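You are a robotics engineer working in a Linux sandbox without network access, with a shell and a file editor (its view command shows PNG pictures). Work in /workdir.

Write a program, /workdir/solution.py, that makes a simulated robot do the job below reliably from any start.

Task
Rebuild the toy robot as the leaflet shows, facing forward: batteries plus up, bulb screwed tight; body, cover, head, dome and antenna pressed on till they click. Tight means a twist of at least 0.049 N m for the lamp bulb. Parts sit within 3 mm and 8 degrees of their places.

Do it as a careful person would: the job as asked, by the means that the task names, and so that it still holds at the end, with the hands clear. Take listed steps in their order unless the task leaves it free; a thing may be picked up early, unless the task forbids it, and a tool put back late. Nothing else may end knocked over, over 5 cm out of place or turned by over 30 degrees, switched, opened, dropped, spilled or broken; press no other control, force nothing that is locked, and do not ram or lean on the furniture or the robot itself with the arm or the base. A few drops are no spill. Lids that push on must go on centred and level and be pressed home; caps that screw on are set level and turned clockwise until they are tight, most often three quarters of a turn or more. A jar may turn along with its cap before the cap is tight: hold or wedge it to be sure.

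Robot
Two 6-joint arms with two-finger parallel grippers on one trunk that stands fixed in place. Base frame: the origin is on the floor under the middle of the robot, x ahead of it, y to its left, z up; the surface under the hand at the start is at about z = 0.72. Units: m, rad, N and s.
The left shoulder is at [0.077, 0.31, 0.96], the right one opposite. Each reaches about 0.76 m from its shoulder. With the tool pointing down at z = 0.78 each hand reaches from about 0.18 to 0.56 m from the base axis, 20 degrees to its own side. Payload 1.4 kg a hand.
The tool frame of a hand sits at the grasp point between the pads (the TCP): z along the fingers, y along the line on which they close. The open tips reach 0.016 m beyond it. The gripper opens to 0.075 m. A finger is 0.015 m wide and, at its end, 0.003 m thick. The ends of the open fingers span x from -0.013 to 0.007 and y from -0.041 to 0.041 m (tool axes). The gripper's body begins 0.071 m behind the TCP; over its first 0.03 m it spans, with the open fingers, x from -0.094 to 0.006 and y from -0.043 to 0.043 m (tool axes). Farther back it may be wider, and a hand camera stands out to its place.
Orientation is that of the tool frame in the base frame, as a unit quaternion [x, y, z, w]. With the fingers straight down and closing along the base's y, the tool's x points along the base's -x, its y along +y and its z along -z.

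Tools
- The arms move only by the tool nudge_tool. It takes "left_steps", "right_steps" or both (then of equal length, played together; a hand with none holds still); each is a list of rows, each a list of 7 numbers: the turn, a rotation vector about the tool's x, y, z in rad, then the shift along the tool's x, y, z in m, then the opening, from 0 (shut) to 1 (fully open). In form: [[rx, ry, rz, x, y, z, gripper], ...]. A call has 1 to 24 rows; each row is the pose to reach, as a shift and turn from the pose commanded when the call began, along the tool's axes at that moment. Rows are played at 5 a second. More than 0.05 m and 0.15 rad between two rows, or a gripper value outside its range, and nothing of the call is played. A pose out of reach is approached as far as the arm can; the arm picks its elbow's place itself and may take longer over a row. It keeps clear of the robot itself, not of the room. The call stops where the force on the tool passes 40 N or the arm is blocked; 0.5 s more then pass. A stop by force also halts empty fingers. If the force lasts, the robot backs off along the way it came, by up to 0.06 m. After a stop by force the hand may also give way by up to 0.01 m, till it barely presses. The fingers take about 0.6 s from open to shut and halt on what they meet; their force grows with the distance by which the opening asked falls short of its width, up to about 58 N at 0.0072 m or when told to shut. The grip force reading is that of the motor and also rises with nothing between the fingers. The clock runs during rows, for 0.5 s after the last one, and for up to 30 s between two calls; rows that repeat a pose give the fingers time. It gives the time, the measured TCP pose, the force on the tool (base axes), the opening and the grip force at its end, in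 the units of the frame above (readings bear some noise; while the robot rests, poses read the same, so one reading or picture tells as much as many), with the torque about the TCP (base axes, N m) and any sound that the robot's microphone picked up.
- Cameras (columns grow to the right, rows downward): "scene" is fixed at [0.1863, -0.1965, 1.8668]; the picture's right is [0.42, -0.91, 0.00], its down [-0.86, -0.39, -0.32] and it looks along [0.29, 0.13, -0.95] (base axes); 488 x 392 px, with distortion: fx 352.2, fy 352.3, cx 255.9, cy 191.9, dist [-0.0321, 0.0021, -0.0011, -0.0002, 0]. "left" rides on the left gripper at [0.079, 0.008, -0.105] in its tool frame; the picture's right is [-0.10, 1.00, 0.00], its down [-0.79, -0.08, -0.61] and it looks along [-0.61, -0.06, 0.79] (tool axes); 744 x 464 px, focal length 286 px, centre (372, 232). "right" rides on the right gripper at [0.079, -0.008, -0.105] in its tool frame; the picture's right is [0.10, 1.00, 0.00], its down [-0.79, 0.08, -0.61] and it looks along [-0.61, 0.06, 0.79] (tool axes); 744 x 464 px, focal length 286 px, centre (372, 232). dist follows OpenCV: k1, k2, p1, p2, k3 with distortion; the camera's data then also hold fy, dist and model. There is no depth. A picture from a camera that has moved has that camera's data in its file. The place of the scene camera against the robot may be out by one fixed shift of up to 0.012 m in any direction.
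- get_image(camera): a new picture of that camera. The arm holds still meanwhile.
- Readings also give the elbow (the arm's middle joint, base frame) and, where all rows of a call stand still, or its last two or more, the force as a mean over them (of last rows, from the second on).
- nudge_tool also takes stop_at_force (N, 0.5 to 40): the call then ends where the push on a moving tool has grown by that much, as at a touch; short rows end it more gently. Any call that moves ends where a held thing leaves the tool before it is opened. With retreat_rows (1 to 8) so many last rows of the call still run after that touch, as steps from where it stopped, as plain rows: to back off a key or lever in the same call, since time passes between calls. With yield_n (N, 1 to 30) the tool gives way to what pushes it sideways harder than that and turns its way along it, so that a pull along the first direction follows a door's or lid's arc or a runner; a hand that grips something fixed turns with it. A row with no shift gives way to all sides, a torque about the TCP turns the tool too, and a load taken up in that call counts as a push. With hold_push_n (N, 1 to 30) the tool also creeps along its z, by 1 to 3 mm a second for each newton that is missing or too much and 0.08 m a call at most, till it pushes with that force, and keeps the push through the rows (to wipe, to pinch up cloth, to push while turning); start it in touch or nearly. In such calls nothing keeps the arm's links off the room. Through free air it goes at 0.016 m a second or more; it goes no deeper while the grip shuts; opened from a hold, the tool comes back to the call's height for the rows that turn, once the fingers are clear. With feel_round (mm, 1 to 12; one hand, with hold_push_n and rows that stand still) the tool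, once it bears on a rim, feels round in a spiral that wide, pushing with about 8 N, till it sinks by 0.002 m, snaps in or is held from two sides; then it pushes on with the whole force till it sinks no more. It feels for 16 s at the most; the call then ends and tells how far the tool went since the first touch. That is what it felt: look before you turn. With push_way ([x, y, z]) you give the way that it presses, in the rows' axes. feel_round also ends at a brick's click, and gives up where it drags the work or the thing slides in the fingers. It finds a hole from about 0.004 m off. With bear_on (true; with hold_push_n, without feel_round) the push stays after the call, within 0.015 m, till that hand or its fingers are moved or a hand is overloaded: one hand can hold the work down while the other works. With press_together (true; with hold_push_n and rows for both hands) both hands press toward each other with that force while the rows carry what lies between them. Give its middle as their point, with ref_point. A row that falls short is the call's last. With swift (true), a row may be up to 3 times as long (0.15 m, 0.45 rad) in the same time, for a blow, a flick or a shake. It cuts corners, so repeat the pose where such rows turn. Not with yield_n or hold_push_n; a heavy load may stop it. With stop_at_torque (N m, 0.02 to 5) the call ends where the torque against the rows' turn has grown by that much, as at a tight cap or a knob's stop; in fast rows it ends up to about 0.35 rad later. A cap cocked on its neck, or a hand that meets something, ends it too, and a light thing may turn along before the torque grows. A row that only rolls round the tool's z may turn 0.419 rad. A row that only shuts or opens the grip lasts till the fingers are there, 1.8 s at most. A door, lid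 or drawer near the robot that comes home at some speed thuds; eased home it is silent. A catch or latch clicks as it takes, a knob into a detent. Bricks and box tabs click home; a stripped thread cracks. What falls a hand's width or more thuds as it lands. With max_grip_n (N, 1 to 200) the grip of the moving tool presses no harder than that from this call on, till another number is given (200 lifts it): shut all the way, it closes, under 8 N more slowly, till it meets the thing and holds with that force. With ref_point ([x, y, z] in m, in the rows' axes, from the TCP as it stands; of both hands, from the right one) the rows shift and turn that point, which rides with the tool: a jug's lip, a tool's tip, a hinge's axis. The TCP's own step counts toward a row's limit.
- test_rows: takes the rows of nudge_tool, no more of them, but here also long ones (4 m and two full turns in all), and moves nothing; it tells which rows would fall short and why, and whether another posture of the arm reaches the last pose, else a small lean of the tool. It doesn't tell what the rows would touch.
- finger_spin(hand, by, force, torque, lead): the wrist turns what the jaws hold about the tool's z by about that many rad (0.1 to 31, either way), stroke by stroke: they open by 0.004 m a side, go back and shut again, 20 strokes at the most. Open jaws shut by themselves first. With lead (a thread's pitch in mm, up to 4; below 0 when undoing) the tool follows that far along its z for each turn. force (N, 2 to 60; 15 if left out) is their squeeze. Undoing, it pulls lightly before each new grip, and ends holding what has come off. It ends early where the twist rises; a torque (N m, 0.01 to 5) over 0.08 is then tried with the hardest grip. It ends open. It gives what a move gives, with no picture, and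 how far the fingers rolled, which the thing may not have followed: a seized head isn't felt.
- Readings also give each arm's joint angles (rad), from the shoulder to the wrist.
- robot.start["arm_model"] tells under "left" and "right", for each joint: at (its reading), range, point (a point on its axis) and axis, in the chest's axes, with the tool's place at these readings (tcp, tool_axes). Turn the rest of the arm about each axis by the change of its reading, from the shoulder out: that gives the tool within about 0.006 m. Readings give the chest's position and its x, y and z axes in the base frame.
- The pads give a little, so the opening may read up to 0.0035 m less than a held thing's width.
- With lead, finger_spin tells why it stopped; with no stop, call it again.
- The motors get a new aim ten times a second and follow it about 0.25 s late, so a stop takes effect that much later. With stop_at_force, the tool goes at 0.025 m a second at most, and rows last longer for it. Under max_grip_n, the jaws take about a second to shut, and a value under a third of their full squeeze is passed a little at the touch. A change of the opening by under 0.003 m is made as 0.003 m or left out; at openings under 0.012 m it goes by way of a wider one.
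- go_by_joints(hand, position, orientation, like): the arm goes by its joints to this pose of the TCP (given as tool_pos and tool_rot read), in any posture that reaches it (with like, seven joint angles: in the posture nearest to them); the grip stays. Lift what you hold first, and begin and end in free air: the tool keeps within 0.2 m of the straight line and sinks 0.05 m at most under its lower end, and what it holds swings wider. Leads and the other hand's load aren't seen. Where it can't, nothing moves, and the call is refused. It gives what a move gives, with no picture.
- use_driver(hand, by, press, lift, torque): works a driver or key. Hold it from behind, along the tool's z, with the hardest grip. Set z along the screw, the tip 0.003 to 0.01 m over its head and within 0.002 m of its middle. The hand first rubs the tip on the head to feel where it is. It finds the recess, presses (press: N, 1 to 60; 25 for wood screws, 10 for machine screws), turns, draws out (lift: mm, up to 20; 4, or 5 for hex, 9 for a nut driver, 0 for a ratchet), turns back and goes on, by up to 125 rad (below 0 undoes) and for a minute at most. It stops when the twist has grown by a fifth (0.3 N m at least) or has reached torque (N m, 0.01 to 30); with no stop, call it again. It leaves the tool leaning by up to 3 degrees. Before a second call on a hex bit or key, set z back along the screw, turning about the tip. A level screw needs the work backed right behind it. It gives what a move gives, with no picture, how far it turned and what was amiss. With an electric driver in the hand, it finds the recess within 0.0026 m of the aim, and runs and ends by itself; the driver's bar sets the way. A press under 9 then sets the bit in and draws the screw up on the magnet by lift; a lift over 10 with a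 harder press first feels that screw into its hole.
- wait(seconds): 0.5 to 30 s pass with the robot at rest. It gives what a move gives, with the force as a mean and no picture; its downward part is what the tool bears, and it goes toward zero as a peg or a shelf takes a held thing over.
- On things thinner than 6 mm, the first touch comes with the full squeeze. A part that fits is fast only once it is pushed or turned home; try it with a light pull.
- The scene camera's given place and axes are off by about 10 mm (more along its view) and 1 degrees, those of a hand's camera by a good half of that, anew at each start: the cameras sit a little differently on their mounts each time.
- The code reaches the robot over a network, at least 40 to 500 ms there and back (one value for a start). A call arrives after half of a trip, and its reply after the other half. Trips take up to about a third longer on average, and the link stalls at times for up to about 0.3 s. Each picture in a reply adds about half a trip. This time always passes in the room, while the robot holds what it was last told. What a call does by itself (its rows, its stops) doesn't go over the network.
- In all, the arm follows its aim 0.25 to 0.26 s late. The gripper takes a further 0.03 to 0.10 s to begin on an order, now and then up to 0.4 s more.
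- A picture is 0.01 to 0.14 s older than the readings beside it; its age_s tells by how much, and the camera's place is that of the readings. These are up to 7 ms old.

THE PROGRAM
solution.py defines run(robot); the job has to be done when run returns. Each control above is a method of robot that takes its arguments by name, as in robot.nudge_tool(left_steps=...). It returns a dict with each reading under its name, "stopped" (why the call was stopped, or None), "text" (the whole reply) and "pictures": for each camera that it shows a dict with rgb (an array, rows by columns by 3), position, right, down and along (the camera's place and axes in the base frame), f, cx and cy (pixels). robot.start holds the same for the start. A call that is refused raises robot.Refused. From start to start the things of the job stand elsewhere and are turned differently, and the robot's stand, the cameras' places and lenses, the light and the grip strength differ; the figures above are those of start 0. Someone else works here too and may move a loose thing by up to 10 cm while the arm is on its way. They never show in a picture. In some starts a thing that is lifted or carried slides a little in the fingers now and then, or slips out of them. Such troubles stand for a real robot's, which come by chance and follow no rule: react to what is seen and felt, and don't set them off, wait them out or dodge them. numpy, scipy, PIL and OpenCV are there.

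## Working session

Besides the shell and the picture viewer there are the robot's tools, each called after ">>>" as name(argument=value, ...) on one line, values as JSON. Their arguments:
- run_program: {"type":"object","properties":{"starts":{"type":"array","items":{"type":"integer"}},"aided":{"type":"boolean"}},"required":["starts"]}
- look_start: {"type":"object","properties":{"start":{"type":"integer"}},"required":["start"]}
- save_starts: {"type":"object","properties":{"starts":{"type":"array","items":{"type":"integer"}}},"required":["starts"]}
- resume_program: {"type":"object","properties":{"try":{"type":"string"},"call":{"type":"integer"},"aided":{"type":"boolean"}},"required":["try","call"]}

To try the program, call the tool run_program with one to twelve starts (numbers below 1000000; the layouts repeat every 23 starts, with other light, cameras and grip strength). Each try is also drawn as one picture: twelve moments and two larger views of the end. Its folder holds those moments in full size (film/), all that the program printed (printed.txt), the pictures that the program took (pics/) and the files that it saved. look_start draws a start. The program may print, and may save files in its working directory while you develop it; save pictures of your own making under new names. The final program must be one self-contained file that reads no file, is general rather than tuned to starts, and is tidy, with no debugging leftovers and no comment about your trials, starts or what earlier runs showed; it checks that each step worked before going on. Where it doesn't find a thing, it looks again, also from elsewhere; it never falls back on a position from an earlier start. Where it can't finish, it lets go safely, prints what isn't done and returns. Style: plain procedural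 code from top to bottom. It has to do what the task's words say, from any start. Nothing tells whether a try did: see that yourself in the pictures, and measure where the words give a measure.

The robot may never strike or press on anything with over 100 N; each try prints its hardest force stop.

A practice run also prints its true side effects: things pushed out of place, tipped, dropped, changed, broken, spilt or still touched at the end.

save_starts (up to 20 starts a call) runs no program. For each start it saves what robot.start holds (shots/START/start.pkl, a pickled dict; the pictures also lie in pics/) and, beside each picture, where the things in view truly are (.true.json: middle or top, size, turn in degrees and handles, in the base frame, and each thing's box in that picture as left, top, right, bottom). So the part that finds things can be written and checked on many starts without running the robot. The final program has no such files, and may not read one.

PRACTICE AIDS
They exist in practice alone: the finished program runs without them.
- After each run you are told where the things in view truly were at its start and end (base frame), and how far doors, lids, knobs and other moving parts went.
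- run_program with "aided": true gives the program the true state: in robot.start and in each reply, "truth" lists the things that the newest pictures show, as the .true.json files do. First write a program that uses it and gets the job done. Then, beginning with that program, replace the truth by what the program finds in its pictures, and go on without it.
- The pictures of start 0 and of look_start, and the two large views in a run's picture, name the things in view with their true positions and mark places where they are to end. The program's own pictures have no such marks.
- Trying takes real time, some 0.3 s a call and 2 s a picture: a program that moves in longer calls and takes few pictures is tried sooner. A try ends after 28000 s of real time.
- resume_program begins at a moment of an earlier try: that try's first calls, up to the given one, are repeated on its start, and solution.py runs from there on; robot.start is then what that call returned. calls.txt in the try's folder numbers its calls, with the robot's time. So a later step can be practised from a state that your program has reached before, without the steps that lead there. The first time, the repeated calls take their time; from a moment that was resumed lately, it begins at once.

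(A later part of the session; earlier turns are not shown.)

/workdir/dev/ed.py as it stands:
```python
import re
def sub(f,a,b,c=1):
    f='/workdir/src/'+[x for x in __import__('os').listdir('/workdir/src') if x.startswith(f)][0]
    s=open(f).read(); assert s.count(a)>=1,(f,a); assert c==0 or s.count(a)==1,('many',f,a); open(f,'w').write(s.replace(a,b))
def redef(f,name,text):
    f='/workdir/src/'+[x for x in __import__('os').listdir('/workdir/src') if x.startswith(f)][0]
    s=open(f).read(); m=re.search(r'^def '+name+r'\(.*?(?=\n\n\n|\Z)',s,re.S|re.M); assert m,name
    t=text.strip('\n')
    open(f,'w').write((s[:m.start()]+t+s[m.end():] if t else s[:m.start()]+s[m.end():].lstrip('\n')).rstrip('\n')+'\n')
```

>>> run_program(starts=[2,4,9,10,19,22], aided=true)

```text
start 2: the program ran to its end; ended at 709 s after 364 calls; force stops 0; side effects: toy body is still touched; picture: runs/016_start2/film.png
truly, at the start (base frame, m): track base middle [0.535, -0.078, 0.767], turned 58.0 degrees; robot leg middle [0.552, 0.124, 0.761], turned -117.0 degrees; robot leg middle [0.547, 0.262, 0.745], turned -66.0 degrees; battery middle [0.49, 0.21, 0.748], turned -90.0 degrees; battery middle [0.49, 0.16, 0.748], turned -90.0 degrees; dial panel middle [0.49, 0.088, 0.754], turned -90.0 degrees; robot arm middle [0.62, -0.215, 0.779], turned -90.0 degrees; robot arm middle [0.62, -0.32, 0.779], turned -90.0 degrees; robot body middle [0.605, 0.045, 0.762], turned 175.0 degrees; shoulder cover middle [0.552, -0.25, 0.751], turned -90.0 degrees; robot head middle [0.557, -0.398, 0.752], turned 96.0 degrees; lamp bulb middle [0.487, -0.44, 0.727], turned -143.0 degrees; lamp dome middle [0.481, -0.2, 0.755], turned -80.0 degrees; antenna middle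 [0.466, -0.399, 0.726], turned 19.0 degrees; foam block middle [0.555, -0.28, 0.762], turned -90.0 degrees
truly, at the end (base frame, m): track base middle [0.328, -0.037, 0.767], turned -135.0 degrees; robot leg middle [0.342, -0.023, 0.775], turned 45.0 degrees; robot leg middle [0.313, -0.052, 0.775], turned 45.0 degrees; battery middle [0.49, 0.21, 0.748], turned -90.0 degrees; battery middle [0.49, 0.16, 0.748], turned -90.0 degrees; dial panel middle [0.49, 0.088, 0.754], turned -90.0 degrees; robot arm middle [0.62, -0.32, 0.779], turned -90.0 degrees; robot body middle [0.321, -0.045, 0.857], turned -134.0 degrees; shoulder cover middle [0.552, -0.25, 0.751], turned -90.0 degrees; robot head middle [0.557, -0.398, 0.752], turned 96.0 degrees; lamp bulb middle [0.487, -0.44, 0.727], turned -143.0 degrees; lamp dome middle [0.481, -0.2, 0.755], turned -80.0 degrees; antenna middle [0.466, -0.399, 0.726], turned 19.0 degrees; foam block middle [0.555, 0.14, 0.728], turned -90.0 degrees; foam block middle [0.555, -0.28, 0.762], turned -90.0 degrees
bas22 leg48 leg40 bod!200 cpu73 mem189

start 4: the program ran to its end; ended at 1348 s after 709 calls; force stops 0; side effects: toy arm1 is still touched; picture: runs/016_start4/film.png
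truly, at the start (base frame, m): track base middle [0.639, -0.194, 0.767], turned 95.0 degrees; robot leg middle [0.648, 0.198, 0.745], turned -58.0 degrees; robot leg middle [0.486, 0.096, 0.761], turned -121.0 degrees; battery middle [0.543, 0.172, 0.744], turned 136.0 degrees; battery middle [0.493, 0.149, 0.744], turned 45.0 degrees; dial panel middle [0.472, -0.019, 0.754], turned -94.0 degrees; robot arm middle [0.62, -0.315, 0.779], turned -90.0 degrees; robot arm middle [0.62, -0.42, 0.779], turned -90.0 degrees; robot body middle [0.624, -0.022, 0.762], turned 70.0 degrees; shoulder cover middle [0.552, -0.35, 0.751], turned -90.0 degrees; robot head middle [0.537, -0.532, 0.741], turned -92.0 degrees; lamp bulb middle [0.484, -0.528, 0.727], turned 120.0 degrees; lamp dome middle [0.487, -0.33, 0.755], turned -90.0 degrees; antenna middle [0.447, -0.405, 0.726], turned 77.0 degrees; foam block middle [0.555, -0.38, 0.762], turned -90.0 degrees
truly, at the end (base frame, m): track base middle [0.317, -0.041, 0.767], turned -135.0 degrees; dial panel middle [0.303, -0.027, 0.853], turned -134.0 degrees; robot arm middle [0.62, -0.316, 0.779], turned -90.0 degrees; robot arm middle [0.276, -0.086, 0.911], turned -136.0 degrees; robot body middle [0.317, -0.041, 0.838], turned -134.0 degrees; shoulder cover middle [0.317, -0.041, 0.885], turned -134.0 degrees; robot head middle [0.537, -0.532, 0.741], turned -92.0 degrees; lamp bulb middle [0.484, -0.528, 0.727], turned 120.0 degrees; lamp dome middle [0.487, -0.33, 0.755], turned -90.0 degrees; antenna middle [0.447, -0.405, 0.726], turned 77.0 degrees; foam block middle [0.54, 0.028, 0.728], turned -94.0 degrees
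^^^^^^^^^^^^^^^^^^^^^
  File "/workdir/dev/frozen/150213.py", line 1951, in g
    try: r=f(*a,**k)
           ~^^^^^^^^
  File "/workdir/dev/frozen/150213.py", line 937, in glide
    raise RuntimeError(f'a pose is out of the {hand} arm\'s reach')
RuntimeError: a pose is out of the right arm's reach

bas23 leg59 leg58 bod140 bat41 bat41 pan102 cov71 cpu82 mem264

start 9: the program ran to its end; ended at 1143 s after 887 calls; force stops 0; side effects: toy body on the floor; picture: runs/016_start9/film.png
truly, at the start (base frame, m): track base middle [0.49, -0.121, 0.767], turned -60.0 degrees; robot leg middle [0.604, 0.186, 0.761], turned -65.0 degrees; robot leg middle [0.506, 0.233, 0.735], turned -173.0 degrees; battery middle [0.45, 0.151, 0.748], turned -87.0 degrees; battery middle [0.458, 0.224, 0.744], turned -60.0 degrees; dial panel middle [0.457, 0.029, 0.754], turned -87.0 degrees; robot arm middle [0.57, -0.265, 0.779], turned -90.0 degrees; robot arm middle [0.57, -0.37, 0.779], turned -90.0 degrees; robot body middle [0.517, 0.033, 0.762], turned -75.0 degrees; shoulder cover middle [0.502, -0.3, 0.751], turned -90.0 degrees; robot head middle [0.502, -0.448, 0.752], turned 109.0 degrees; lamp bulb middle [0.437, -0.355, 0.742], turned -90.0 degrees; lamp dome middle [0.356, -0.238, 0.739], turned -164.0 degrees; antenna middle [0.503, -0.514, 0.726], turned 71.0 degrees; red price sign middle [0.24, -0.85, 0.737], turned -90.0 degrees; foam block middle [0.519, 0.085, 0.728], turned -87.0 degrees
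truly, at the end (base frame, m): track base middle [0.316, -0.037, 0.767], turned -135.0 degrees; robot leg middle [0.33, -0.023, 0.775], turned 45.0 degrees; robot leg middle [0.302, -0.051, 0.775], turned 44.0 degrees; battery middle [0.45, 0.151, 0.748], turned -87.0 degrees; battery middle [0.458, 0.224, 0.744], turned -60.0 degrees; dial panel middle [0.457, 0.029, 0.754], turned -87.0 degrees; robot arm middle [0.57, -0.265, 0.779], turned -90.0 degrees; robot arm middle [0.57, -0.37, 0.779], turned -90.0 degrees; shoulder cover middle [0.502, -0.3, 0.751], turned -90.0 degrees; robot head middle [0.502, -0.448, 0.752], turned 109.0 degrees; lamp bulb middle [0.437, -0.355, 0.742], turned -90.0 degrees; lamp dome middle [0.356, -0.238, 0.739], turned -164.0 degrees; antenna middle [0.503, -0.514, 0.726], turned 71.0 degrees; foam block middle [0.505, -0.33, 0.762], turned -90.0 degrees; blue t-shirt middle [0.513, -0.721, 0.752], its own corners (two of the hem, then the upper outer ends) [[0.434, -0.725, 0.721], [0.506, -0.717, 0.721], [0.562, -0.819, 0.721], [0.458, -0.644, 0.721]], the middle of its top edge [0.597, -0.743, 0.725], 21% lying open
bas20 leg95 leg42 bod!676 cpu109 mem207

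start 10: the program ran to its end; ended at 1807 s after 891 calls; force stops 0; side effects: none; picture: runs/016_start10/film.png
truly, at the start (base frame, m): track base middle [0.517, -0.091, 0.767], turned -99.0 degrees; robot leg middle [0.643, 0.233, 0.761], turned -170.0 degrees; robot leg middle [0.554, 0.159, 0.761], turned -107.0 degrees; battery middle [0.484, 0.265, 0.744], turned 72.0 degrees; battery middle [0.528, 0.248, 0.744], turned -49.0 degrees; dial panel middle [0.49, 0.088, 0.754], turned -90.0 degrees; robot arm middle [0.62, -0.215, 0.779], turned -90.0 degrees; robot arm middle [0.62, -0.32, 0.779], turned -90.0 degrees; robot body middle [0.601, 0.049, 0.762], turned 139.0 degrees; shoulder cover middle [0.552, -0.25, 0.751], turned -90.0 degrees; robot head middle [0.57, -0.419, 0.741], turned 135.0 degrees; lamp bulb middle [0.487, -0.305, 0.742], turned -90.0 degrees; lamp dome middle [0.388, -0.21, 0.739], turned 42.0 degrees; antenna middle [0.456, -0.433, 0.726], turned 87.0 degrees; foam block middle [0.555, -0.28, 0.762], turned -90.0 degrees; foam block middle [0.555, 0.14, 0.728], turned -90.0 degrees
truly, at the end (base frame, m): track base middle [0.339, -0.04, 0.767], turned -137.0 degrees; robot leg middle [0.353, -0.027, 0.775], turned 44.0 degrees; robot leg middle [0.325, -0.054, 0.775], turned -137.0 degrees; robot arm middle [0.383, 0.003, 0.864], turned 45.0 degrees; robot arm middle [0.295, -0.084, 0.864], turned -135.0 degrees; robot body middle [0.339, -0.04, 0.838], turned -136.0 degrees; shoulder cover middle [0.339, -0.04, 0.885], turned -135.0 degrees; robot head middle [0.339, -0.04, 0.912], turned -133.0 degrees; lamp bulb middle [0.339, -0.04, 0.94], turned -34.0 degrees; lamp dome middle [0.339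, -0.04, 0.95], turned -43.0 degrees; antenna middle [0.339, -0.04, 0.987], turned -84.0 degrees; foam block middle [0.555, 0.14, 0.728], turned -90.0 degrees
bas20 leg57 leg46 bod92 bat40 bat38 pan55 cov71 arm46 arm48 hea82 bul65 dom114 ant63 cpu190 mem261

start 19: the program ran to its end; ended at 774 s after 436 calls; force stops 0; side effects: none; picture: runs/016_start19/film.png
truly, at the start (base frame, m): track base middle [0.602, -0.072, 0.767], turned -39.0 degrees; robot leg middle [0.623, 0.174, 0.761], turned -162.0 degrees; robot leg middle [0.576, 0.278, 0.745], turned -115.0 degrees; battery middle [0.49, 0.21, 0.748], turned -90.0 degrees; battery middle [0.49, 0.16, 0.748], turned -90.0 degrees; dial panel middle [0.49, 0.088, 0.754], turned -90.0 degrees; robot arm middle [0.62, -0.215, 0.779], turned -90.0 degrees; robot arm middle [0.62, -0.32, 0.779], turned -90.0 degrees; robot body middle [0.584, 0.082, 0.762], turned -20.0 degrees; shoulder cover middle [0.552, -0.25, 0.751], turned -90.0 degrees; robot head middle [0.566, -0.413, 0.741], turned -151.0 degrees; lamp bulb middle [0.478, -0.394, 0.727], turned 3.0 degrees; lamp dome middle [0.473, -0.24, 0.755], turned -30.0 degrees; antenna middle [0.445, -0.349, 0.726], turned 158.0 degrees; red price sign middle [0.29, -0.8, 0.737], turned -90.0 degrees; green size sign middle [0.37, -0.8, 0.737], turned -90.0 degrees
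truly, at the end (base frame, m): track base middle [0.333, -0.037, 0.767], turned -135.0 degrees; robot leg middle [0.347, -0.022, 0.775], turned 45.0 degrees; robot leg middle [0.319, -0.051, 0.775], turned 45.0 degrees; battery middle [0.49, 0.21, 0.748], turned -90.0 degrees; battery middle [0.49, 0.16, 0.748], turned -90.0 degrees; dial panel middle [0.49, 0.088, 0.754], turned -90.0 degrees; robot arm middle [0.62, -0.215, 0.779], turned -90.0 degrees; robot arm middle [0.62, -0.32, 0.779], turned -90.0 degrees; robot body middle [0.346, 0.132, 0.757], turned -112.0 degrees; shoulder cover middle [0.552, -0.25, 0.751], turned -90.0 degrees; robot head middle [0.566, -0.413, 0.741], turned -151.0 degrees; lamp bulb middle [0.478, -0.394, 0.727], turned 3.0 degrees; foam block middle [0.555, 0.14, 0.728], turned -90.0 degrees; foam block middle [0.555, -0.28, 0.762], turned -90.0 degrees
bas24 leg65 leg52 bod!241 cpu59 mem192

start 22: the program ran to its end; ended at 350 s after 191 calls; force stops 0; side effects: none; picture: runs/016_start22/film.png
truly, at the start (base frame, m): track base middle [0.599, -0.082, 0.767], turned 159.0 degrees; robot leg middle [0.546, 0.125, 0.761], turned -33.0 degrees; robot leg middle [0.575, 0.276, 0.745], turned 102.0 degrees; battery middle [0.499, 0.203, 0.748], turned -94.0 degrees; battery middle [0.521, 0.249, 0.744], turned 116.0 degrees; dial panel middle [0.49, 0.081, 0.754], turned -94.0 degrees; robot arm middle [0.62, -0.215, 0.779], turned -90.0 degrees; robot arm middle [0.62, -0.32, 0.779], turned -90.0 degrees; robot body middle [0.643, 0.073, 0.762], turned 66.0 degrees; shoulder cover middle [0.552, -0.25, 0.751], turned -90.0 degrees; robot head middle [0.516, -0.376, 0.757], turned 15.0 degrees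; lamp dome middle [0.412, -0.094, 0.739], turned -129.0 degrees; antenna middle [0.543, -0.469, 0.726], turned -71.0 degrees; foam block middle [0.555, -0.28, 0.762], turned -90.0 degrees
truly, at the end (base frame, m): track base middle [0.301, -0.038, 0.767], turned -134.0 degrees; robot leg middle [0.287, -0.052, 0.775], turned -134.0 degrees; robot leg middle [0.315, -0.024, 0.775], turned 46.0 degrees; battery middle [0.499, 0.203, 0.748], turned -94.0 degrees; battery middle [0.521, 0.249, 0.744], turned 116.0 degrees; dial panel middle [0.49, 0.081, 0.754], turned -94.0 degrees; robot arm middle [0.62, -0.215, 0.779], turned -90.0 degrees; robot arm middle [0.62, -0.32, 0.779], turned -90.0 degrees; robot body middle [0.643, 0.073, 0.762], turned 66.0 degrees; shoulder cover middle [0.552, -0.25, 0.751], turned -90.0 degrees; robot head middle [0.516, -0.376, 0.757], turned 15.0 degrees; lamp dome middle [0.412, -0.094, 0.739], turned -129.0 degrees; antenna middle [0.543, -0.469, 0.726], turned -71.0 degrees; foam block middle [0.559, 0.128, 0.728], turned -94.0 degrees; foam block middle [0.555, -0.28, 0.762], turned -90.0 degrees
bas20 leg48 leg48 bod!21 cpu31 mem189
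```

```bash
cd /workdir; grep -v ' look:' runs/016_start10/log.txt | sed -n '/STEP 3/,/STEP 8/p' | grep -v -e 'glide:' -e 'aim_camera' | cut -c1-170
```

```text
[177 306s] ======== STEP 3 ('body', 'base', (0, 0, 80), 0)
[177 306s] inspect body
[178 306s]  TEXT test_rows every row is in reach
[180 313s] inspect: body True doubt 1.9 rivals 0 est [589, 49, 762] y139 t90 true [601, 49, 762] y139 t90
[180 313s] plan: body cost 6.6 left w70 lean 52>38 last False to [0.32 0.23 0.76] pad [ 2.  8. 35.]
[180 313s] take_hold body
[182 319s]  TEXT test_rows every row is in reach
[187 331s]  bring 3 [-0.2 0.1 -0.3 3.0 -6.0 -7.3] > [-0.6 0.3 -0.3 0.4 -0.4 -1.0]
[189 334s]  bring 1 [-0.7 0.3 -0.4 -0.1 -1.7 -0.8] > [-0.8 0.4 -0.4 0.2 -0.4 -0.6]
[192 343s]  bring 2 [-0.1 0.2 -0.1 -1.4 0.2 -3.4] > [-0.2 0.2 -0.0 -1.0 -0.2 -2.9]
[193 344s] take_hold: width 69.7/70.0 force 34.1 off [-0.0 0.0 -0.1 2.8 -0.0 1.2]
[195 347s] check_hold body 0.77 moved [-0.9 0.4 -0.8 0.3 0.3 0.3] w69.7 est [592, 48, 794] y140 t89 true [604, 49, 793] y139 t90
[195 347s] plan: body cost 5.0 left w70 lean 53>37 last False to [0.32 0.23 0.76] pad [ 2. 12. 35.]
[195 347s] put_down body
[196 347s]  TEXT test_rows every row is in reach
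[198 357s]  check_hold body 0.77 moved [0.4 -0.2 0.2 -0.3 -0.1 -0.2] w69.7 est [309, 270, 783] y99 t90 true [322, 269, 782] y159 t91
[199 361s]  let_go body
[202 367s]  let_go: est [308, 269, 761] y21 t90 true [322, 269, 782] y159 t91
[203 367s] put_down: est [311, 270, 759] y75 t90 true [322, 269, 759] y5 t90
[203 367s] inspect body
[204 367s]  TEXT test_rows every row is in reach
[206 372s] inspect: body True doubt 1.9 rivals 0 est [310, 269, 759] y65 t90 true [322, 269, 759] y5 t90
[206 372s] plan: body cost 1.8 left w52 lean 68>23 last True to [ 0.32 -0.04  0.8 ] pad [32.  0. 36.]
[206 372s] take_hold body
[208 374s]  TEXT test_rows every row is in reach
[211 383s]  bring 1 [0.2 -1.1 0.4 5.5 -3.1 -3.9] > [0.3 -0.5 0.1 1.2 0.5 -0.5]
[213 389s] take_hold: width 52.8/52.3 force 34.4 off [0.0 0.3 0.1 1.5 0.0 0.1]
[215 392s] check_hold body 0.70 moved [-0.0 0.2 -0.1 1.1 -0.2 0.1] w52.8 est [309, 268, 790] y52 t90 true [322, 268, 789] y28 t90
[215 392s] plan: body cost 0.5 left w53 lean 67>23 last True to [ 0.32 -0.04  0.8 ] pad [29. -0. 38.]
[215 392s] put_in body
[216 392s]  TEXT test_rows every row is in reach
[218 398s]  TEXT test_rows every row is in reach
[221 406s]  check_hold body 0.75 moved [0.0 -0.1 0.0 0.2 -0.0 0.1] w52.8 est [324, -41, 867] y-135 t0 true [338, -42, 867] y-134 t1
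[222 406s]  TEXT test_rows every row is in reach
[226 414s]  look_at_toy: off [0.6 -0.4 -0.2 0.9 2.4 29.0] doubt 0.60
[226 414s]  lead_in 
[227 417s]   bring 1 [0.7 0.2 0.2 -0.5 1.3 -11.0] > [0.1 -0.2 0.1 0.4 -0.1 -0.8]
[229 417s]   look_at_toy: off [0.1 -0.1 -0.1 0.7 1.4 19.0] doubt 0.51
[230 420s]   bring 1 [0.1 -0.1 0.1 -0.1 0.9 -2.8] > [0.0 -0.3 -0.1 -0.1 0.6 0.1]
[231 423s]   dip: 8.1 z 809.5 F[-0.4, 1.5, -2.0]
[233 423s]   look_at_toy: off [-0.8 0.1 0.2 -0.2 -0.4 9.4] doubt 0.49
[235 428s]  press: 6 at [322.3 -41.4 800.3] lean 22.4 F[0.8, -0.7, 5.2]
[236 430s]  press: 10 at [321.6 -42.  799.4] lean 22.2 F[1.7, -2.6, 9.8]
[237 432s]  press: 14 at [321.1 -41.7 798.4] lean 22.1 F[-0.9, 1.3, 11.2]
[238 434s]  press: 18 at [321.1 -41.8 797.3] lean 21.9 F[-0.1, -0.5, 16.6]
[239 434s]  TEXT nudge_tool heard: snap
[239 436s]  press: 22 at [319.6 -42.1 794.9] lean 21.3 F[1.1, -2.5, 22.6]
[240 437s]  press: 26 at [319.  -41.7 793.7] lean 21.3 F[0.0, 1.3, 24.3]
[241 439s]  press: 30 at [317.4 -40.  790.4] lean 21.2 F[-0.4, 3.2, 27.3]
[244 441s]  look_at_toy: off [0.1 -0.7 0.1 0.2 -0.3 0.0] doubt 0.47
[244 441s]  let_go body
[247 448s]  let_go: est [323, -40, 838] y-135 t1 true [336, -40, 838] y-134 t0
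[249 448s]  look_at_toy: off [0.1 -0.5 0.3 -0.2 -0.4 0.3] doubt 0.54
[249 448s] put_in: est [323, -39, 838] y-135 t0 true [336, -40, 838] y-134 t0
[249 448s] press_on_top 
[251 451s]  TEXT test_rows every row is in reach
[257 468s]  bring 3 [-0.2 -0.3 -0.0 -0.3 -1.1 -9.8] > [0.0 -0.1 0.1 -0.2 -0.5 1.1]
[258 470s]  dip: 7.0 z 870.8 F[-0.5, 1.7, 0.6]
[259 472s]  press: 6 at [322.8 -38.7 869.7] lean 0.9 F[1.2, -0.7, 5.7]
[260 474s]  press: 10 at [322.8 -38.3 868.7] lean 1.1 F[-1.1, 1.6, 9.8]
[261 476s]  press: 14 at [322.3 -38.7 868.2] lean 1.1 F[-0.2, -0.4, 14.5]
[262 478s]  press: 18 at [321.2 -39.4 867.5] lean 1.2 F[0.3, -0.8, 18.1]
[263 480s]  press: 22 at [321.3 -39.2 866.5] lean 1.3 F[0.2, 0.6, 21.0]
[264 482s]  press: 26 at [320.1 -37.9 864.6] lean 1.6 F[-1.7, 2.4, 24.6]
[265 484s]  press: 30 at [319.6 -37.2 860.1] lean 1.9 F[0.8, -2.1, 29.8]
[269 488s]  look_at_toy: off [-0.5 -0.2 0.6 -0.1 -0.8 0.4] doubt 0.56
[269 488s] ======== STEP 4 ('battery', 'body', (18, 4.3, 20), 0)
[269 488s] inspect battery 2
[270 488s]  TEXT test_rows every row is in reach
[273 497s] inspect: battery 2 True doubt 1.7 rivals 0 est [473, 265, 744] y-1 t1 true [484, 265, 744] y72 t0
[273 497s] plan: battery 2 cost 0.8 left w14 lean 7>8 last True to [ 0.31 -0.06  0.85] pad [ 0. -0. 47.]
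[273 497s] take_hold battery 2
[275 503s]  TEXT test_rows every row is in reach
[278 510s]  bring 1 [0.1 -0.2 1.7 -1.5 -2.5 -8.0] > [-0.0 -0.2 0.1 0.6 0.2 -1.1]
[280 514s] take_hold: width 13.5/14.2 force 21.8 off [-0.1 0.0 -0.0 1.0 0.0 0.2]
[282 517s] check_hold battery 2 0.75 moved [-0.8 0.6 -0.2 0.1 -0.1 1.9] w13.5 est [472, 265, 772] y-14 t0 true [484, 265, 772] y72 t0
[282 517s] plan: battery 2 cost 0.6 left w14 lean 7>7 last True to [ 0.31 -0.06  0.85] pad [ 0. -1. 49.]
[282 517s] put_in battery 2
[283 517s]  TEXT test_rows every row is in reach
[286 530s]  check_hold battery 2 0.74 moved [0.1 0.8 0.0 -0.2 -0.0 0.4] w13.5 est [313, -55, 907] y-134 t1 true [327, -55, 909] y-139 t1
[287 530s]  TEXT test_rows every row is in reach
[290 535s]  look_at_toy: off [-0.2 -0.1 -1.2 -0.2 -1.0 64.4] doubt 0.45
[290 535s]  lead_in 
[291 538s]   bring 1 [-0.1 -0.3 1.2 0.6 -1.2 -10.4] > [-0.0 -0.3 0.2 0.1 -0.3 0.9]
[293 538s]   look_at_toy: off [-0.3 -0.0 -0.5 -0.2 -0.2 53.2] doubt 0.38
[298 557s]   bring 5 [-0.2 -0.2 0.5 0.0 -0.5 -1.0] > [0.0 -0.3 0.4 -0.2 -0.1 -1.5]
[299 559s]   dip: 9.7 z 866.3 F[1.8, -1.8, 0.8]
[301 559s]   look_at_toy: off [-0.8 -0.3 -0.4 0.5 0.2 46.7] doubt 0.35
[304 563s]  look_at_toy: off [-1.2 1.0 0.4 -2.2 -3.7 25.1] doubt 2.01
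[304 563s]  let_go battery 2
[307 569s]  let_go: est [312, -52, 870] y-134 t2 true [327, -56, 869] y-138 t0
[309 569s]  look_at_toy: off [-0.0 -0.0 0.0 0.0 0.0 0.0] doubt 4.92
[309 569s] put_in: est [313, -55, 845] y-134 t0 true [328, -57, 857] y-138 t0
[309 569s] ======== STEP 5 ('battery', 'body', (-18, 4.3, 20), 0)
[309 569s] inspect battery 1
[310 569s]  TEXT test_rows every row is in reach
[312 574s] inspect: battery 1 True doubt 1.6 rivals 0 est [516, 248, 745] y2 t0 true [528, 248, 744] y-49 t0
[312 574s] plan: battery 1 cost 0.8 left w14 lean 0>0 last True to [ 0.34 -0.03  0.85] pad [-0.  1. 47.]
[312 574s] take_hold battery 1
[314 580s]  TEXT test_rows every row is in reach
[317 587s]  bring 1 [-0.4 0.2 0.2 -0.6 0.9 -10.4] > [0.0 -0.3 -0.0 1.5 1.1 -0.2]
[319 592s]  bring 1 [0.1 -0.1 -0.1 -0.1 0.4 -1.5] > [0.1 -0.2 -0.0 0.7 0.3 -0.1]
[320 594s] take_hold: width 13.5/14.2 force 24.3 off [-0.1 0.1 0.0 0.3 0.0 -0.9]
[322 597s] check_hold battery 1 0.73 moved [-0.8 1.3 0.0 -1.6 -0.1 2.1] w13.5 est [516, 246, 772] y2 t1 true [527, 248, 773] y-49 t1
[322 597s] plan: battery 1 cost 0.6 left w14 lean 0>1 last True to [ 0.34 -0.03  0.85] pad [ 0.  3. 48.]
[322 597s] put_in battery 1
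[323 597s]  TEXT test_rows every row is in reach
[326 609s]  check_hold battery 1 0.75 moved [-0.2 0.7 0.0 -0.2 -0.1 0.4] w13.5 est [339, -29, 904] y-135 t1 true [352, -31, 906] y85 t1
[327 609s]  TEXT test_rows every row is in reach
[330 613s]  look_at_toy: off [-0.5 -0.0 -0.3 0.4 -0.5 61.6] doubt 0.40
[330 613s]  lead_in 
[332 618s]   bring 2 [-0.3 -0.4 0.3 0.8 -0.5 -7.6] > [0.1 -0.2 -0.3 0.1 -0.6 0.7]
[334 618s]   look_at_toy: off [-0.0 0.0 -0.1 0.5 -0.3 53.7] doubt 0.33
[336 626s]   bring 2 [-0.1 0.0 0.1 0.6 -0.1 -1.5] > [-0.1 -0.0 -0.8 -0.1 0.1 -0.9]
[337 628s]   dip: 9.1 z 865.2 F[-0.5, -0.6, 0.0]
[339 628s]   look_at_toy: off [-0.7 0.1 0.7 0.4 0.1 45.8] doubt 0.33
[342 632s]  look_at_toy: off [-0.1 1.9 0.7 -2.6 -3.2 28.3] doubt 2.40
[342 632s]  let_go battery 1
[345 638s]  let_go: est [338, -26, 873] y-134 t2 true [352, -31, 872] y85 t1
[347 638s]  look_at_toy: off [-0.0 0.0 -0.0 0.0 0.0 0.0] doubt 5.10
[347 638s] put_in: est [339, -29, 844] y-134 t0 true [352, -31, 857] y86 t0
[347 638s] ======== STEP 6 ('panel', 'body', (0, -21, 9), 0)
[347 638s] inspect panel
[348 638s]  TEXT test_rows every row is in reach
[352 648s]  TEXT test_rows every row is in reach
[354 652s] inspect: panel True doubt 2.5 rivals 0 est [477, 99, 762] y-90 t4 true [490, 88, 754] y-90 t0
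[354 652s] plan: panel cost 0.6 left w4 lean 4>0 last True to [ 0.31 -0.03  0.84] pad [-1.  0. 54.]
[354 652s] take_hold panel
[356 654s]  TEXT test_rows every row is in reach
[359 661s]  bring 1 [-2.3 0.1 0.3 1.3 -1.3 -12.9] > [-0.5 -0.3 -0.1 1.5 -1.6 2.1]
[361 666s] take_hold: width 3.9/4.0 force 24.9 off [0.0 -0.2 -0.0 -0.4 -0.0 1.3]
[363 669s] check_hold panel 0.72 moved [-0.1 1.4 0.8 -0.8 0.1 0.4] w3.9 est [479, 92, 787] y-91 t2 true [491, 87, 784] y-90 t1
[363 669s] plan: panel cost 0.6 left w4 lean 1>1 last True to [ 0.31 -0.03  0.84] pad [-3. -0. 56.]
[363 669s] put_in panel
[364 669s]  TEXT test_rows left hand would fall short: row 16, 17, 18, 19, 20 (row 16: the arm would meet the other arm; short by 0.012 m and 0.035 rad; no clear posture 
[365 669s]  TEXT test_rows every row is in reach
[367 675s]  TEXT test_rows every row is in reach
[369 679s]  check_hold panel 0.66 moved [-0.2 -0.2 0.1 -0.1 0.0 0.1] w3.9 est [309, -23, 911] y-134 t0 true [319, -26, 908] y-133 t2
[370 679s]  TEXT test_rows every row is in reach
[373 684s]  look_at_toy: off [-0.3 -1.6 0.5 2.2 -1.8 68.9] doubt 0.49
[373 684s]  lead_in 
[376 692s]   bring 3 [1.0 -1.4 -0.5 3.0 -0.2 -3.9] > [0.0 -0.4 0.0 -0.0 -0.0 1.0]
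[378 692s]   look_at_toy: off [-0.4 -0.5 0.0 0.7 0.5 64.0] doubt 0.42
[382 712s]   bring 4 [0.1 -0.6 -0.0 0.2 0.6 -0.8] > [0.1 -0.7 -0.0 0.1 0.1 -0.5]
[383 714s]   dip: 8.7 z 868.0 F[-1.9, 2.3, -1.2]
[385 714s]   look_at_toy: off [-0.9 -0.3 0.1 -0.0 -0.3 59.6] doubt 0.41
[386 717s]   dip: -2.2 z 870.9 F[2.6, -3.7, 1.1]
[391 740s]   bring 5 [-0.0 -0.6 -0.1 -0.4 -0.0 0.9] > [-0.1 -0.7 -0.1 -0.3 -0.1 0.8]
[392 742s]   dip: 7.4 z 861.8 F[0.0, 0.2, -1.0]
[394 742s]   look_at_toy: off [-1.6 -0.2 0.1 -0.5 -0.4 52.9] doubt 0.40
[397 746s]  look_at_toy: off [-0.1 -0.2 0.1 -0.4 -0.1 25.6] doubt 0.45
[397 746s]  let_go panel
[400 752s]  let_go: est [309, -24, 865] y-134 t0 true [322, -26, 865] y-133 t1
[402 752s]  look_at_toy: off [-2.5 -0.1 0.3 -0.1 -2.3 13.4] doubt 1.56
[402 752s] put_in: est [308, -24, 852] y-134 t3 true [322, -26, 853] y-134 t0
[402 752s] ======== STEP 7 ('cover', 'body', (0, 0, 70), 0)
[402 752s] inspect cover
[403 752s]  TEXT test_rows every row is in reach
[406 762s] inspect: cover True doubt 2.5 rivals 0 est [539, -250, 751] y-90 t1 true [552, -250, 751] y-90 t0
[406 762s] plan: cover cost 0.3 right w52 lean 1>0 last True to [ 0.32 -0.04  0.87] pad [ 1.  0. 21.]
[406 762s] take_hold cover
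[408 764s]  TEXT test_rows right hand would fall short: row 19, 20 (row 19: joint 6 at its end (1 is at the shoulder); short by 0.005 m and 3.002 rad; another posture of 
[412 775s]  bring 1 [-0.1 0.0 0.1 0.7 -2.3 -10.4] > [-0.2 0.3 -0.3 -0.3 -0.8 -1.7]
[415 783s]  bring 2 [-0.0 -0.2 -0.2 1.4 0.3 0.9] > [0.6 0.2 -0.3 -0.4 1.0 0.6]
[416 785s] take_hold: width 52.5/52.0 force 34.2 off [-0.0 -0.6 0.1 -0.9 0.0 -0.7]
[418 788s] check_hold cover 0.70 moved [-0.6 0.3 0.4 -0.6 -0.1 -0.4] w52.5 est [541, -250, 779] y-90 t1 true [554, -250, 778] y-90 t0
[418 788s] plan: cover cost 0.0 right w52 lean 1>0 last True to [ 0.32 -0.04  0.87] pad [ 3. -0. 20.]
[418 788s] put_in cover
[419 788s]  TEXT test_rows every row is in reach
[421 794s]  TEXT test_rows every row is in reach
[423 799s]  check_hold cover 0.82 moved [0.1 0.3 -0.1 0.1 -0.1 -0.2] w52.5 est [323, -38, 903] y-134 t0 true [336, -38, 904] y-134 t1
[425 800s]  TEXT test_rows every row is in reach
[428 805s]  look_at_toy: off [0.6 0.5 0.2 -1.0 -0.9 19.0] doubt 0.49
[428 805s]  lead_in 
[429 808s]   bring 1 [0.0 0.8 -0.2 0.4 -0.7 -10.0] > [0.2 0.1 -0.1 -0.4 -0.2 0.5]
[431 808s]   look_at_toy: off [0.3 0.0 0.0 -1.4 0.1 8.2] doubt 0.42
[436 829s]   bring 5 [0.2 0.3 -0.0 -0.7 -0.5 -1.0] > [0.5 0.2 -0.1 0.5 -0.4 -0.8]
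[437 832s]   dip: 9.0 z 871.4 F[0.3, 0.2, 2.2]
[439 832s]   look_at_toy: off [0.4 -1.0 -0.0 0.4 -0.1 2.1] doubt 0.39
[441 836s]  press: 6 at [322.6 -39.  870.5] lean 0.1 F[0.2, -0.3, 5.7]
[442 838s]  press: 10 at [322.3 -38.5 869.8] lean 0.1 F[2.1, 1.2, 10.2]
[443 840s]  press: 14 at [322.4 -38.3 868.6] lean 0.1 F[-0.6, -2.2, 12.9]
[444 842s]  press: 18 at [322.1 -37.9 868. ] lean 0.1 F[0.6, 0.9, 18.1]
[445 842s]  TEXT nudge_tool heard: snap
[445 844s]  press: 22 at [322.5 -37.9 866.6] lean 0.1 F[0.7, -0.9, 20.8]
[446 846s]  press: 26 at [321.8 -38.  865.3] lean 0.2 F[1.2, 0.1, 25.5]
[447 848s]  press: 30 at [320.5 -38.1 863.7] lean 0.5 F[1.4, 0.1, 29.1]
[450 849s]  look_at_toy: off [0.1 0.2 0.3 0.1 -0.5 0.3] doubt 0.38
[450 849s]  let_go cover
[453 855s]  let_go: est [323, -39, 885] y-134 t0 true [336, -40, 885] y-134 t0
[455 855s]  look_at_toy: off [-0.1 -0.2 0.3 0.1 -0.1 0.2] doubt 0.37
[455 855s] put_in: est [323, -39, 885] y-134 t0 true [336, -40, 885] y-134 t0
[455 855s] press_on_top 
[457 859s]  TEXT test_rows every row is in reach
[461 868s]  bring 1 [0.5 -0.2 -0.4 2.6 -0.0 -9.4] > [0.2 0.1 -0.0 -0.3 0.3 0.6]
[462 870s]  dip: 7.0 z 900.5 F[-1.5, -2.4, 0.2]
[463 872s]  press: 6 at [322.9 -39.7 899.7] lean 0.8 F[0.7, 0.8, 6.4]
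[464 874s]  press: 10 at [322.9 -39.5 898.9] lean 0.8 F[1.6, 0.4, 11.5]
[465 876s]  press: 14 at [322.5 -40.  898.2] lean 1.0 F[0.1, -0.4, 13.8]
[466 878s]  press: 18 at [322.2 -39.7 897.4] lean 1.0 F[1.1, -0.8, 17.7]
[467 880s]  press: 22 at [322.  -40.  896.6] lean 1.2 F[-1.7, -2.5, 21.2]
[468 881s]  press: 26 at [320.4 -41.2 893.8] lean 1.8 F[-1.1, -1.9, 24.8]
[469 883s]  press: 30 at [320.2 -41.4 890.5] lean 2.1 F[1.6, 0.8, 29.0]
[473 887s]  look_at_toy: off [-0.4 -0.2 0.2 0.1 -0.4 0.1] doubt 0.36
[473 887s] ======== STEP 8 ('arm', 'cover', (51, 0, -44), 0)
```

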